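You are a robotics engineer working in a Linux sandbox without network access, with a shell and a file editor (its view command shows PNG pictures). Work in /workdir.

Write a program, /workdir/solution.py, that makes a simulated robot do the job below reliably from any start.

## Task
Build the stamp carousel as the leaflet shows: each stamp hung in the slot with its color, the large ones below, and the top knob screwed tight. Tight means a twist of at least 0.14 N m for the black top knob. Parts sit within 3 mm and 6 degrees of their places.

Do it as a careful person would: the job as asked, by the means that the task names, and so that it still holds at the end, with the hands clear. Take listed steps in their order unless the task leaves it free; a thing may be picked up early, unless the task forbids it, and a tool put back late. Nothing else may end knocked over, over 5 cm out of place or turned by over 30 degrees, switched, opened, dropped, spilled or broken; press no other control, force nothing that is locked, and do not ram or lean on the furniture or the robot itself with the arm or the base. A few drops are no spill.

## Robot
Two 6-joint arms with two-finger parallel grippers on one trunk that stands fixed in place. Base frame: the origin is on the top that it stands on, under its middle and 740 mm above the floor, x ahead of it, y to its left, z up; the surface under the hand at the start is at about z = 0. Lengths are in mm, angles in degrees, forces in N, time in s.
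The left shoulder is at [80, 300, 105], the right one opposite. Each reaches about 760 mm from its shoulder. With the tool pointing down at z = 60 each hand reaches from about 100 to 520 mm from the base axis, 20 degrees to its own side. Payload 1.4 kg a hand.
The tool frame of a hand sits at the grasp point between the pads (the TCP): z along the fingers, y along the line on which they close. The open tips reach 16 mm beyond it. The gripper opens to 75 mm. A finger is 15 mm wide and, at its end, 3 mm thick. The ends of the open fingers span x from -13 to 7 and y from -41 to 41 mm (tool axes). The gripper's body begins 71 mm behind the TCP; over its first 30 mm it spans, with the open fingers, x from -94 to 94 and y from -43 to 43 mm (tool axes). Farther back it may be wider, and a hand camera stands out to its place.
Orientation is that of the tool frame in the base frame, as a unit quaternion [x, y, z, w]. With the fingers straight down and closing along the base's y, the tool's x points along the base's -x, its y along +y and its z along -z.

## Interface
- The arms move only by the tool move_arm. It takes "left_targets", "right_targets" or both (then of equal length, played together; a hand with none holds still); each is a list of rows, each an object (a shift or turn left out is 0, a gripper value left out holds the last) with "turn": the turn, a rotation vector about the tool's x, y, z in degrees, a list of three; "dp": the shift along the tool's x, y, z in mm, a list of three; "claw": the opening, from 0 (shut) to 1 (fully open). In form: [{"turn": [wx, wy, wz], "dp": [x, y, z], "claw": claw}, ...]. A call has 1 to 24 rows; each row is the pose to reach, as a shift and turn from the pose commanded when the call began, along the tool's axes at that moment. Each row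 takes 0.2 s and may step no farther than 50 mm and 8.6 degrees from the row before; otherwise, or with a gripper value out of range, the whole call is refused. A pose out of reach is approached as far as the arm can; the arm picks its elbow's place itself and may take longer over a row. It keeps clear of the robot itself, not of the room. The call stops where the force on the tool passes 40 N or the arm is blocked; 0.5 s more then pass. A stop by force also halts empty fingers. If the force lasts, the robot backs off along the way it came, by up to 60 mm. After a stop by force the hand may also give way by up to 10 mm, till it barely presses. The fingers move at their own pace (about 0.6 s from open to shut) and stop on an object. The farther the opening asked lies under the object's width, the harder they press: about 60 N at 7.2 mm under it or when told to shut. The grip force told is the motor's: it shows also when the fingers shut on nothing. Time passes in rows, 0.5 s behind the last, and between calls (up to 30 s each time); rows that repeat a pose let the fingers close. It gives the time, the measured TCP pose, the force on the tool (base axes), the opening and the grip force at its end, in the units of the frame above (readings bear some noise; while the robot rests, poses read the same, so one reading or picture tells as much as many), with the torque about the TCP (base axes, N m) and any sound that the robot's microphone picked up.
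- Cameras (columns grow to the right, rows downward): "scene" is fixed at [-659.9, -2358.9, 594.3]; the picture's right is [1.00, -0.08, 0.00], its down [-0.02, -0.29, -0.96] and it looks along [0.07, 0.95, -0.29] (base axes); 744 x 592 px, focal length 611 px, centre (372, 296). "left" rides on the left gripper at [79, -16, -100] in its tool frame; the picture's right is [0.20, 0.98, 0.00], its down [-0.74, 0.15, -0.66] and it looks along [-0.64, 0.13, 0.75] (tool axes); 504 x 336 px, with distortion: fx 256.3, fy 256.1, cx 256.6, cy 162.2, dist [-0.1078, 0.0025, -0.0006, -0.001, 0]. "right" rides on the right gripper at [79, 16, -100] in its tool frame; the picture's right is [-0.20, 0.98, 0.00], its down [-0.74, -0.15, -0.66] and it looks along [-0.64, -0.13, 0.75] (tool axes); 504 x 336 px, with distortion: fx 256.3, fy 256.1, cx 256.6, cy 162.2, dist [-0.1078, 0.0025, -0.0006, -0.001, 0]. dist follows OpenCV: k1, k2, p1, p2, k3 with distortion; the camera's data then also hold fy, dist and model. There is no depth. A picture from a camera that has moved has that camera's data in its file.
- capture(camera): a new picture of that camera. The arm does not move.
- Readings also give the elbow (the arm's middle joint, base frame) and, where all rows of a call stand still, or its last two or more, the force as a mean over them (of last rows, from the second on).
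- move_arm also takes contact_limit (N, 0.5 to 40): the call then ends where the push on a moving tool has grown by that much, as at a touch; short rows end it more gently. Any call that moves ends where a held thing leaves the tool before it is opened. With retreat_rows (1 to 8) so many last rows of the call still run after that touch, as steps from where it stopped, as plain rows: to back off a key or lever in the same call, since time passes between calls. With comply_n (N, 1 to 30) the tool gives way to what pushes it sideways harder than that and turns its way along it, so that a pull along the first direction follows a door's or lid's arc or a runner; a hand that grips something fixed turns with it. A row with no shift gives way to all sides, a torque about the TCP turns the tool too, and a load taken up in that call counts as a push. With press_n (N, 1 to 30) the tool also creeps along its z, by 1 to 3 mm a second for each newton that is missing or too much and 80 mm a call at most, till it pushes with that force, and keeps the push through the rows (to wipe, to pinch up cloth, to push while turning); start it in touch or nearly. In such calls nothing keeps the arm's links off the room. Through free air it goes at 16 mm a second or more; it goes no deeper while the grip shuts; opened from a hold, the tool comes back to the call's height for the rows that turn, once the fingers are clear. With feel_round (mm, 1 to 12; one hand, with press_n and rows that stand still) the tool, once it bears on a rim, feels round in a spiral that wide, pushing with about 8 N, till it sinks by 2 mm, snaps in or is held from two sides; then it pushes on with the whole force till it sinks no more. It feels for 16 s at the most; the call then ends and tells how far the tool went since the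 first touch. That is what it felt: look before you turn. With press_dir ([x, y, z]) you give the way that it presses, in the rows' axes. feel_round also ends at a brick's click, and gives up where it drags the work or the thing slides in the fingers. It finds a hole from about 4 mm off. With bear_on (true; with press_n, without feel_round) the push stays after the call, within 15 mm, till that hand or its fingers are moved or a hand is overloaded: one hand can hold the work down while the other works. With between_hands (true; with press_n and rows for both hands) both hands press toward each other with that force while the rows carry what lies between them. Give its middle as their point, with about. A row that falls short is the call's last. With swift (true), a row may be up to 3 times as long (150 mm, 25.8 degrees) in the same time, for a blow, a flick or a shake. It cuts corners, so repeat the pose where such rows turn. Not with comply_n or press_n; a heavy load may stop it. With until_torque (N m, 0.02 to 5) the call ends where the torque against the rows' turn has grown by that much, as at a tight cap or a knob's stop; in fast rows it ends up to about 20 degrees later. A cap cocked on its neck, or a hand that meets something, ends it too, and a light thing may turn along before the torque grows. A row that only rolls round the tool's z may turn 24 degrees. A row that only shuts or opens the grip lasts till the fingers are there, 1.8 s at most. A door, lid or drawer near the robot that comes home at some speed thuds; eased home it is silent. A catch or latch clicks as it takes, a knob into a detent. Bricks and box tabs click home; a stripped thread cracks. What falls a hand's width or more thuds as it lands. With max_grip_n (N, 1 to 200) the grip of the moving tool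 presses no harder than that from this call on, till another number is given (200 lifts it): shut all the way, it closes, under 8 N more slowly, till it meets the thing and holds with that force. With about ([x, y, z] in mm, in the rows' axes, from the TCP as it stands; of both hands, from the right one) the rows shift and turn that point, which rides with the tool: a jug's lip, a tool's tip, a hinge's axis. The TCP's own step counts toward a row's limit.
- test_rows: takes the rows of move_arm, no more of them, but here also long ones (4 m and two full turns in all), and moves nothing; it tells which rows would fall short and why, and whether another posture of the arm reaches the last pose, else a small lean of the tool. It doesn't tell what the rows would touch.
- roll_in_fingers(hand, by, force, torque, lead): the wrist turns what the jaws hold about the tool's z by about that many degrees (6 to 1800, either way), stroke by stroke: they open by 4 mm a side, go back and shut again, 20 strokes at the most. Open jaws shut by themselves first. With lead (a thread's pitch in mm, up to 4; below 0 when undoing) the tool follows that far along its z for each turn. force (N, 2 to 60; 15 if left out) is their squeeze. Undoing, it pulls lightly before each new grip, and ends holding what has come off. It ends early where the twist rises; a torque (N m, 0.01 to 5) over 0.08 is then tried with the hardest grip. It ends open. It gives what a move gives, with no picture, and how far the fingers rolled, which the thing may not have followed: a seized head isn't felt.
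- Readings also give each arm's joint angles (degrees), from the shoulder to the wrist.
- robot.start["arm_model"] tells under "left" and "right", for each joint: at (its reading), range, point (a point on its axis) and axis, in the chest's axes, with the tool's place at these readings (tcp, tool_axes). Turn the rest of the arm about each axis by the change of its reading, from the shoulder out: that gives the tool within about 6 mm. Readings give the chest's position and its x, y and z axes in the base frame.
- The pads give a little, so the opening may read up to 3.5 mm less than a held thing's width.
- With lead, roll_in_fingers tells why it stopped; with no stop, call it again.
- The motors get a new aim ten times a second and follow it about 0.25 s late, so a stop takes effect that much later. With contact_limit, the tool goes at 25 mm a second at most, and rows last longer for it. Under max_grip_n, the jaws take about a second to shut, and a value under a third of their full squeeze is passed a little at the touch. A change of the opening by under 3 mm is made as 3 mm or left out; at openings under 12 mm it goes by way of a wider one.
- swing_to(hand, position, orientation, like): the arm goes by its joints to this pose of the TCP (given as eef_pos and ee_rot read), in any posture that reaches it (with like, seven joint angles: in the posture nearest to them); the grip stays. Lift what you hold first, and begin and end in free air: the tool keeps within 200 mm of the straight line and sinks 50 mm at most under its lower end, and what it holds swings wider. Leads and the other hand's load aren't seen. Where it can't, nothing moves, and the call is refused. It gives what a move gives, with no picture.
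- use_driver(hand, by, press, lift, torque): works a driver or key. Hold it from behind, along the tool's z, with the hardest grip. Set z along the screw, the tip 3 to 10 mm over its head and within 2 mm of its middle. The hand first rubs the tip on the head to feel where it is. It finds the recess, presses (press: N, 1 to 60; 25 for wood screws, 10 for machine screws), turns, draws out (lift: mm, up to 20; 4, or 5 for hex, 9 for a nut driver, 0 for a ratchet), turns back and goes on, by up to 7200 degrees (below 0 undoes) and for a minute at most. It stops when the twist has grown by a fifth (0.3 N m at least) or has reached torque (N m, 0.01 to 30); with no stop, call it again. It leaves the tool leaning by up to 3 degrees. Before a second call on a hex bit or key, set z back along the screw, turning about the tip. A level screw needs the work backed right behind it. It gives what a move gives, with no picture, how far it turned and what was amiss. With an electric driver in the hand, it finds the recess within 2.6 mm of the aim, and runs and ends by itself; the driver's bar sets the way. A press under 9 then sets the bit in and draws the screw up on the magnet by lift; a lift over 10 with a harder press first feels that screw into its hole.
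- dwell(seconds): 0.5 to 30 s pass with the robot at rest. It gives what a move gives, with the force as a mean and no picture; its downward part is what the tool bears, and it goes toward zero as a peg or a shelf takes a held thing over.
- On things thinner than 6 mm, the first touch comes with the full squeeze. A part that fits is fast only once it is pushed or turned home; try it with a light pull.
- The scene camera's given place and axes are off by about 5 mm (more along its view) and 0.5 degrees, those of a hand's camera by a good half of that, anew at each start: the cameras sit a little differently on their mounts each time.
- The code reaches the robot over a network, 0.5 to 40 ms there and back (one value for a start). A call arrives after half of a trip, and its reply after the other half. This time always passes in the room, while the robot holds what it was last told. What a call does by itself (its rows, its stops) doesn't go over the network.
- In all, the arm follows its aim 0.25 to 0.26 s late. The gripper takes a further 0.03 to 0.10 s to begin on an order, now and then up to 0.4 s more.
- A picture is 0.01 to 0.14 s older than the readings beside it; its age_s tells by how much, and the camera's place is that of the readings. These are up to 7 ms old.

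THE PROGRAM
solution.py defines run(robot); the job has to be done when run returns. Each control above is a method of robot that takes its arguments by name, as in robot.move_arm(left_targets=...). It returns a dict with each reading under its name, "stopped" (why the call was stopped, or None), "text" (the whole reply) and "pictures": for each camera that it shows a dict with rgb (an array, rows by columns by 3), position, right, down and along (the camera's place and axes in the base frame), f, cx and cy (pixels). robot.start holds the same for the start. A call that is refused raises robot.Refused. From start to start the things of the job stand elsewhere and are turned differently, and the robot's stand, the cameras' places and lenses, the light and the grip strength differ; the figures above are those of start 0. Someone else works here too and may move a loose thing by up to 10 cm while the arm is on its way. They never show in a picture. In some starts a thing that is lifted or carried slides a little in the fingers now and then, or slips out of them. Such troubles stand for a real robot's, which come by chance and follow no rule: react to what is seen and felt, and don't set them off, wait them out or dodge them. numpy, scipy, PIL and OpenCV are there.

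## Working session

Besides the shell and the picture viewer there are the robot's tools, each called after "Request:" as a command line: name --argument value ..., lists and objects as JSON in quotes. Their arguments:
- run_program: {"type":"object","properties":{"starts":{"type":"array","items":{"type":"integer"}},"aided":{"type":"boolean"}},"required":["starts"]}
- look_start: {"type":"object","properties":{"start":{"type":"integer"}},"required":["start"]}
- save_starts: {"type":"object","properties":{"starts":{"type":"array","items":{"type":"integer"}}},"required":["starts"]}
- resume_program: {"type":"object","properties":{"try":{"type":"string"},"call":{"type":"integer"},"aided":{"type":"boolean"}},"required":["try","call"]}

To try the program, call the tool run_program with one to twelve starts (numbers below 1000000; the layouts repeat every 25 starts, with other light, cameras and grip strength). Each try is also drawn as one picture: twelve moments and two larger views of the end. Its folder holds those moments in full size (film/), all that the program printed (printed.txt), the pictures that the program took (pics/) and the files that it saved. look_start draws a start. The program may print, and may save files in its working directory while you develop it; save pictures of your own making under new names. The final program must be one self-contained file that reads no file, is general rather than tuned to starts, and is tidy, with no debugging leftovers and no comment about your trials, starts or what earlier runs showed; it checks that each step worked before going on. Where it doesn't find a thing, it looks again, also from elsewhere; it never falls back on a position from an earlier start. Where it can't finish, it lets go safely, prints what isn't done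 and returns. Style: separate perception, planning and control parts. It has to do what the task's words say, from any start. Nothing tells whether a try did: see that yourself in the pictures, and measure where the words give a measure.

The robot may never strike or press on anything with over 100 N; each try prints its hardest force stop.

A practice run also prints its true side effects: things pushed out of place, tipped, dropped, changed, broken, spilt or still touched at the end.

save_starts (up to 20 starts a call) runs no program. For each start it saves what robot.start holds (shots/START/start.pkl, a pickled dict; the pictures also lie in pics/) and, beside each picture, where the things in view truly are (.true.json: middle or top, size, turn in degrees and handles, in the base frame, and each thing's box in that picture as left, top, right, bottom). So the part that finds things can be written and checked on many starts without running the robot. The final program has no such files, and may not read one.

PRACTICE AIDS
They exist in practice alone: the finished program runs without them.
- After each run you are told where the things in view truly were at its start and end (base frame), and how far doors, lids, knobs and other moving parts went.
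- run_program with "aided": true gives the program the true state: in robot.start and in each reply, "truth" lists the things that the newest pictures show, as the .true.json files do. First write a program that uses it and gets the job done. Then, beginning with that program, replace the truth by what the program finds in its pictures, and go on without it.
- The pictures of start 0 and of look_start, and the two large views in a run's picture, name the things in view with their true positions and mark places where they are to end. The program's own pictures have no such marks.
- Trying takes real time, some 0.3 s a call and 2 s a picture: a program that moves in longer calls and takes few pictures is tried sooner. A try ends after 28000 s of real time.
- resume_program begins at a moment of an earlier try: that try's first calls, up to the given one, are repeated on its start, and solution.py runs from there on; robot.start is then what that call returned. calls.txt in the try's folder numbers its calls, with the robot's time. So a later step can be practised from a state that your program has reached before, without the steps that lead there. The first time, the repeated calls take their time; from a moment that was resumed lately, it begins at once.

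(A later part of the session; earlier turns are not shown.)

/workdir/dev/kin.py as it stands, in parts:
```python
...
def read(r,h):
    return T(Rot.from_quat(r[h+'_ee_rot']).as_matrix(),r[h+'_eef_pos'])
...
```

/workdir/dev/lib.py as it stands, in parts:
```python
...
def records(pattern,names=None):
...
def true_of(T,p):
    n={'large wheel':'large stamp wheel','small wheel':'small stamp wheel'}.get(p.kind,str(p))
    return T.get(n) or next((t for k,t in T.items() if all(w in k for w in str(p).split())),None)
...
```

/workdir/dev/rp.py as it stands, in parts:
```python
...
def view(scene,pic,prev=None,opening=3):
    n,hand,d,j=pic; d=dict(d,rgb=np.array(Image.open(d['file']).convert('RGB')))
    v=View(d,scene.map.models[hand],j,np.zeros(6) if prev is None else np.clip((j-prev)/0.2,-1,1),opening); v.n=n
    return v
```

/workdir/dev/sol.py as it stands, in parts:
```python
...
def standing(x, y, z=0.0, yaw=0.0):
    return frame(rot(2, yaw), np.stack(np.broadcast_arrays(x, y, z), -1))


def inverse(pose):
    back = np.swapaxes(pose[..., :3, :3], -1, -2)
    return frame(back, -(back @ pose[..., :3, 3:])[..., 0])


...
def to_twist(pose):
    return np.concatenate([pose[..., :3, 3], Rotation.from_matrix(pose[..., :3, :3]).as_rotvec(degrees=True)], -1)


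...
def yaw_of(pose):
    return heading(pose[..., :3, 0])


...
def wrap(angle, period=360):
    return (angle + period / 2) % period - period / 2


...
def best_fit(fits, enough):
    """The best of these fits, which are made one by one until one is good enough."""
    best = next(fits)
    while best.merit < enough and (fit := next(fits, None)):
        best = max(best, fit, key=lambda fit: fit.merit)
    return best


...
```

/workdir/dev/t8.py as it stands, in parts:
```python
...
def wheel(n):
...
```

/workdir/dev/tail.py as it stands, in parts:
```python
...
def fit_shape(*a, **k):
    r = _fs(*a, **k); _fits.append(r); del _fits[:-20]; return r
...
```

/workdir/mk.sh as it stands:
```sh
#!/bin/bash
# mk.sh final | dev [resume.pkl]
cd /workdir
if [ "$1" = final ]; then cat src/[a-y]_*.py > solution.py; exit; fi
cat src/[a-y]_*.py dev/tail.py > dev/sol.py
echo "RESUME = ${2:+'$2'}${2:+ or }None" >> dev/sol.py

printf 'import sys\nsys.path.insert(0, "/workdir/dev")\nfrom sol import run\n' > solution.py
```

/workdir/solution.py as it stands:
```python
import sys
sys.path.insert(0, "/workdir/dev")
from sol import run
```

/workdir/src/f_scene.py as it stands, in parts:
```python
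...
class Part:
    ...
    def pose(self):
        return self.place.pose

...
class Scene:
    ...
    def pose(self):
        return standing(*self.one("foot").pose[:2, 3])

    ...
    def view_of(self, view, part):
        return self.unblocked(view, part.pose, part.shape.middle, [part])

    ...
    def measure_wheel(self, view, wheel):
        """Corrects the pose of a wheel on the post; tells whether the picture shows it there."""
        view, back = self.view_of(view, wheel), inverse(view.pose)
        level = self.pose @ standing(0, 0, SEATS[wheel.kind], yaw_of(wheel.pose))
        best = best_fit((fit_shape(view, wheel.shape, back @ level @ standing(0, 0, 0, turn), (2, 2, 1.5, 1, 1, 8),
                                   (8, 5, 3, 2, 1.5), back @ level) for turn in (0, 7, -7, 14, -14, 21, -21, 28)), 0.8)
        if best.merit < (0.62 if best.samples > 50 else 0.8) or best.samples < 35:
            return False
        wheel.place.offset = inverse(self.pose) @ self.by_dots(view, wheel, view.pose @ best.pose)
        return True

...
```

```bash
cd /workdir/runs; grep -n "wheel [TF]\|\] [A-Z]\|TROUBLE\|threaded\|caught" 077_start810/trace.txt | sed -n 1,75p | cut -c1-125 | grep -v SURVEY | sed 's/^[0-9]*://' | awk 'NR>4'
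```

```text
[119 p37 245s] TAKE left large yellow stamp cost 4.5 tilt 40 way 0 ang 0.0 [371.4 236.    0. ]
[128 p39 263s] TABLE left large yellow stamp cost 4.5 tilt 40 way 0 ang 0.0 [200.  602.1   0. ]
[137 p41 279s] TAKE left large wheel cost 3.1 tilt 46 way 0 ang 0.0 [440.6 420.2   0. ]
[146 p43 293s] POST left large wheel cost 3.1 tilt 46 way 0 ang 0.0 [  0.    0.  110.8]
[154 p44 312s]   caught True [ -0.2   1.7 197.6]
[160 p45 325s] INSPECT large wheel
[163 p46 328s]   wheel True sup 0.92 n 314 x1 [ 0.2  1.1 82.1] yaw -30.3 lean 0.2
[163 p46 328s] READ_LABEL large green stamp
[165 p47 331s] READ_LABEL large green stamp
[168 p48 340s] READ_LABEL large green stamp
[170 p49 344s] READ_LABEL large orange stamp
[172 p50 347s] TAKE left large pink stamp cost 0.5 tilt 25 way 0 ang 0.0 [281.6 475.6   0. ]
[181 p52 362s] SLOT left large pink stamp cost 1.0 tilt 27 way 0 ang 0.0 
[184 p53 370s]   wheel True sup 0.95 n 188 x1 [-0.5  1.  82.8] yaw -30.3 lean 0.3
[186 p54 373s]   wheel True sup 0.94 n 219 x1 [-0.5  1.2 82.9] yaw -30.9 lean 0.3
[192 p55 384s]   wheel True sup 0.95 n 239 x1 [-0.2 -1.  82.7] yaw -32.6 lean 0.6
[192 p55 384s]   hung True pink sup 0.79 n 205 x2 [ 0.7  0.1  0.4 -0.9 -0.1 -0.8] TRUE yaw 0 out -0.9
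[192 p55 384s] TAKE left large red stamp cost 0.5 tilt 12 way 0 ang 0.0 [314. 557.   0.]
[202 p57 403s] SLOT left large red stamp cost 0.3 tilt 13 way 0 ang 0.0 
[206 p58 416s]   wheel True sup 0.92 n 146 x1 [-0.3 -0.5 83.3] yaw -32.6 lean 0.7
[208 p59 420s]   wheel True sup 0.86 n 202 x1 [-0.2 -0.1 83.3] yaw -32.6 lean 0.8
[216 p60 436s]   wheel False sup 0.44 n 256 x8 [-0.2 -0.1 83.3] yaw -32.6 lean 0.8
[216 p60 436s] TURN right large red stamp cost 0.0 tilt 25 way 0 ang 0.0 
[219 p61 441s]   wheel True sup 0.91 n 237 x1 [-3.1 -4.7 84.3] yaw -33.0 lean 0.3
[219 p61 441s]   hung True red sup 0.86 n 161 x1 [ 0.   1.1  0.3 -0.6  0.3  1. ] TRUE yaw 1 out -0.9
[219 p61 441s] TAKE left large teal stamp cost 1.0 tilt 33 way 0 ang 0.0 [302.4 361.5   0. ]
[230 p63 460s] SLOT left large teal stamp cost 0.7 tilt 34 way 0 ang 0.0 
[233 p64 467s]   wheel True sup 0.95 n 149 x1 [ 0.3  0.3 83.5] yaw -32.7 lean 0.4
[235 p65 469s]   wheel True sup 0.97 n 158 x1 [ 0.3 -0.8 83. ] yaw -32.8 lean 0.5
[237 p66 473s]   wheel True sup 0.99 n 161 x1 [-0.1 -0.5 83.2] yaw -33.6 lean 0.4
[243 p67 480s]   wheel True sup 0.91 n 191 x1 [-0.  -0.6 83.3] yaw -33.8 lean 2.0
[243 p67 480s]   hung True teal sup 0.82 n 201 x1 [ 0.4  0.8  0.4 -0.4 -0.1 -0. ] TRUE yaw 0 out -1.7
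[243 p67 480s] TAKE left large green stamp cost 0.9 tilt 25 way 0 ang 0.0 [220.6 385.8   0. ]
[253 p69 499s] SLOT left large green stamp cost 0.6 tilt 26 way 0 ang 0.0 
[257 p70 509s]   wheel True sup 0.88 n 211 x1 [-0.5 -1.8 83.4] yaw -33.7 lean 2.1
[259 p71 513s]   wheel True sup 0.93 n 189 x1 [-0.5 -1.5 83.4] yaw -33.7 lean 1.9
[265 p72 522s]   wheel True sup 0.94 n 203 x1 [-0.9 -0.9 82.8] yaw -33.6 lean 2.1
[265 p72 522s]   hung True green sup 0.81 n 216 x1 [-0.8  0.7  0.5 -0.6 -0.3  2.1] TRUE yaw 1 out -1.5
[265 p72 522s] TAKE left large blue stamp cost 1.2 tilt 33 way 0 ang 0.0 [298.3 277.5   0. ]
[274 p74 535s] SLOT left large blue stamp cost 0.9 tilt 33 way 0 ang 0.0 
[278 p75 545s]   wheel True sup 0.90 n 156 x1 [ 0.3 -0.2 83.6] yaw -33.5 lean 2.5
[280 p76 549s]   wheel True sup 0.95 n 172 x1 [-0.   0.3 83.6] yaw -33.0 lean 2.6
[288 p77 565s]   wheel True sup 0.84 n 237 x8 [-4.4 -4.7 83.4] yaw -33.2 lean 0.3
[288 p77 565s]   hung True blue sup 0.87 n 201 x1 [ 0.3  1.1  0.4 -0.6 -0.4 -0.6] TRUE yaw 0 out -1.1
[288 p77 565s] TURN left large green stamp cost 2.2 tilt 25 way 0 ang 60 
[294 p78 579s]   wheel True sup 0.86 n 231 x1 [ 0.2 -1.1 82.7] yaw -33.1 lean 0.3
[294 p78 579s]   hung True green sup 0.70 n 70 x4 [-0.8  0.6  0.4 -0.8 -0.2  2.1] TRUE yaw 2 out -0.4
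[300 p79 595s]   wheel True sup 0.92 n 194 x1 [ 1.2  1.  82.8] yaw 25.8 lean 1.5
[302 p80 599s]   wheel True sup 0.84 n 174 x1 [ 0.4  0.2 83. ] yaw 24.4 lean 1.1
[308 p81 608s]   wheel True sup 0.95 n 167 x1 [ 0.4  1.1 82.9] yaw 24.5 lean 0.7
[308 p81 608s]   hung True green sup 0.79 n 209 x1 [ 0.3  1.6  0.1 -0.3 -0.2 -0.1] TRUE yaw 0 out -0.6
[308 p81 608s] TAKE left large yellow stamp cost 0.2 tilt 25 way 0 ang 0.0 [200.2 601.    0. ]
[318 p83 627s] SLOT left large yellow stamp cost 0.2 tilt 26 way 0 ang 0.0 
[321 p84 636s]   wheel True sup 0.87 n 157 x1 [ 0.3 -0.5 82.9] yaw 24.4 lean 0.6
[323 p85 640s]   wheel True sup 0.94 n 190 x1 [ 0.4 -0.6 83. ] yaw 24.4 lean 0.6
[327 p86 644s]   wheel True sup 0.88 n 173 x1 [-0.1 -1.2 82.6] yaw 24.1 lean 0.5
[327 p86 644s]   hung True yellow sup 0.74 n 72 x4 [-0.4  1.2 -0.1  0.1  0.   0. ] TRUE yaw -1 out -0.2
[327 p86 644s] TAKE left large orange stamp cost 1.1 tilt 33 way 0 ang 0.0 [ 65.5 449.2   0. ]
[337 p88 662s] SLOT left large orange stamp cost 0.7 tilt 34 way 0 ang 0.0 
[341 p89 672s]   wheel True sup 0.98 n 159 x1 [ 0.3  0.7 83.5] yaw 24.5 lean 0.5
[343 p90 676s]   wheel True sup 0.90 n 134 x1 [ 0.4  0.6 83.5] yaw 24.3 lean 0.6
[350 p91 690s]   wheel False sup 0.47 n 170 x8 [ 0.4  0.6 83.5] yaw 24.3 lean 0.6
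[350 p91 690s] TURN right large orange stamp cost 0.0 tilt 25 way 0 ang 0.0 
[353 p92 695s]   wheel True sup 0.86 n 160 x1 [-2.8 -3.5 84.2] yaw 24.7 lean 0.4
[353 p92 695s]   hung True orange sup 0.82 n 186 x1 [ 1.2  0.4  0.3 -0.4 -0.1 -1.3] TRUE yaw -1 out -0.4
[353 p92 695s] TURN left large teal stamp cost 2.6 tilt 25 way 0 ang 30 
[359 p93 710s]   wheel True sup 0.76 n 223 x8 [ 0.6  0.5 83.3] yaw 25.1 lean 0.5
[359 p93 710s]   hung True teal sup 0.83 n 103 x1 [ 0.6  0.8  0.2 -1.   0.2  0. ] TRUE yaw 0 out -1.1
[364 p94 723s]   wheel True sup 0.95 n 141 x1 [-1.2  0.2 83. ] yaw 55.9 lean 0.6
[366 p95 727s]   wheel True sup 0.92 n 136 x1 [-0.9  0.4 83.2] yaw 55.9 lean 0.5
```

```bash
cd /workdir; python3 - <<'E'
def sub(p,a,b):
    s=open(p).read(); assert s.count(a)==1,(p,a); open(p,'w').write(s.replace(a,b))
sub('src/f_scene.py','''        best = best_fit((fit_shape(view, wheel.shape, back @ level @ standing(0, 0, 0, turn), (2, 2, 1.5, 1, 1, 8),
                                   (8, 5, 3, 2, 1.5), back @ level) for turn in (0, 7, -7, 14, -14, 21, -21, 28)), 0.8)
''','''        searches = ((2, 2, 1.5, 1, 1, 8), (8, 5, 3, 2, 1.5)), ((4, 4, 2.5, 1.5, 1.5, 8), (16, 11, 8, 5, 3, 2, 1.5))
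        best = best_fit((fit_shape(view, wheel.shape, back @ level @ turn, *search, back @ level) for search in searches
                         for turn in standing(0, 0, 0, [0, 7, -7, 14, -14, 21, -21, 28])), 0.8)
''')
E
cd dev; cat > wf2.py <<'E'
from lib import *
n=0
for r in records(sys.argv[1],['measure_wheel']):
    S,w=r['S'],r['part']; view=S.view_of(r['view'](),w); back=inverse(view.pose); n+=1
    level=S.pose@standing(0,0,SEATS[w.kind],yaw_of(w.pose)); row=[]
    for slack,reaches in (((2,2,1.5,1,1,8),(8,5,3,2,1.5)),((4,4,2.5,1.5,1.5,8),(16,11,8,5,3,2,1.5))):
        b=best_fit((fit_shape(view,w.shape,back@level@standing(0,0,0,t),slack,reaches,back@level) for t in (0,7,-7,14,-14,21,-21,28)),0.8); row.append(b)
        if b.merit>=0.8: break
    if len(row)==2 and row[1].merit>row[0].merit:
        g=gap(row[0].pose,row[1].pose); t=true_of(r['truth'],w)
        if g[0]>1.2 or g[1]>1.2: print(r['run'][-12:],r['index'],*[f'{b.merit:.2f}/{b.samples} {to_twist(inverse(level)@view.pose@b.pose).round()} e{wrap(yaw_of(view.pose@b.pose)-t["yaw"],15):.0f}' for b in row])
print(n)
E
(python3 wf2.py '077*' > /tmp/w1.log &  python3 wf2.py '062*' > /tmp/w2.log; wait); cat /tmp/w1.log /tmp/w2.log
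```

```text
077_start802 148 0.63/145 [ 0. -1.  1.  1.  1.  3.] e3 0.65/149 [ 0. -1.  1.  1.  0. -2.] e-2
077_start810 60 0.40/222 [-0. -4. -1. -2.  0.  6.] e5 0.92/232 [ -1. -10.  -2.   0.  -0.   0.] e-2
077_start810 91 0.43/139 [-2. -2. -1.  1.  2. -6.] e7 0.81/160 [-8. -3. -2.  0. -0.  1.] e-1
077_start810 96 0.43/158 [-1.  1. -2. -0.  0.  8.] e6 0.46/166 [-9.  2. -1.  0. -1. -5.] e-7
077_start810 109 0.37/159 [ 1. -0.  0.  0. -1. 13.] e-3 0.43/137 [-7.  3.  0. -2. -1.  5.] e3
077_start810 111 0.54/140 [-1.  2.  1.  2.  0. -4.] e-6 0.92/128 [-2.  1.  3.  0. -0.  0.] e-2
077_start814 194 0.68/154 [-2.  1.  1. -0.  0.  1.] e-0 0.73/155 [-2.  2.  1. -0. -0. -1.] e-2
077_start815 67 0.51/213 [ 1. -2.  1.  0. -1.  1.] e-1 0.97/202 [-1. -0.  1. -1. -2.  1.] e-1
077_start817 88 0.54/154 [ 2. -1.  0. -1. -0. -1.] e-1 0.82/152 [ 0. -0.  1. -0. -2. -0.] e0
927
062_start638 138 0.73/77 [-1.  0. -0.  2. -0. -1.] e-1 0.78/78 [-1.  1.  0.  3. -0. -3.] e-3
697
```

```bash
cd /workdir; ./mk.sh dev; rm -rf /tmp/src_078; cp -r src /tmp/src_078
```

```text
(no output)
```

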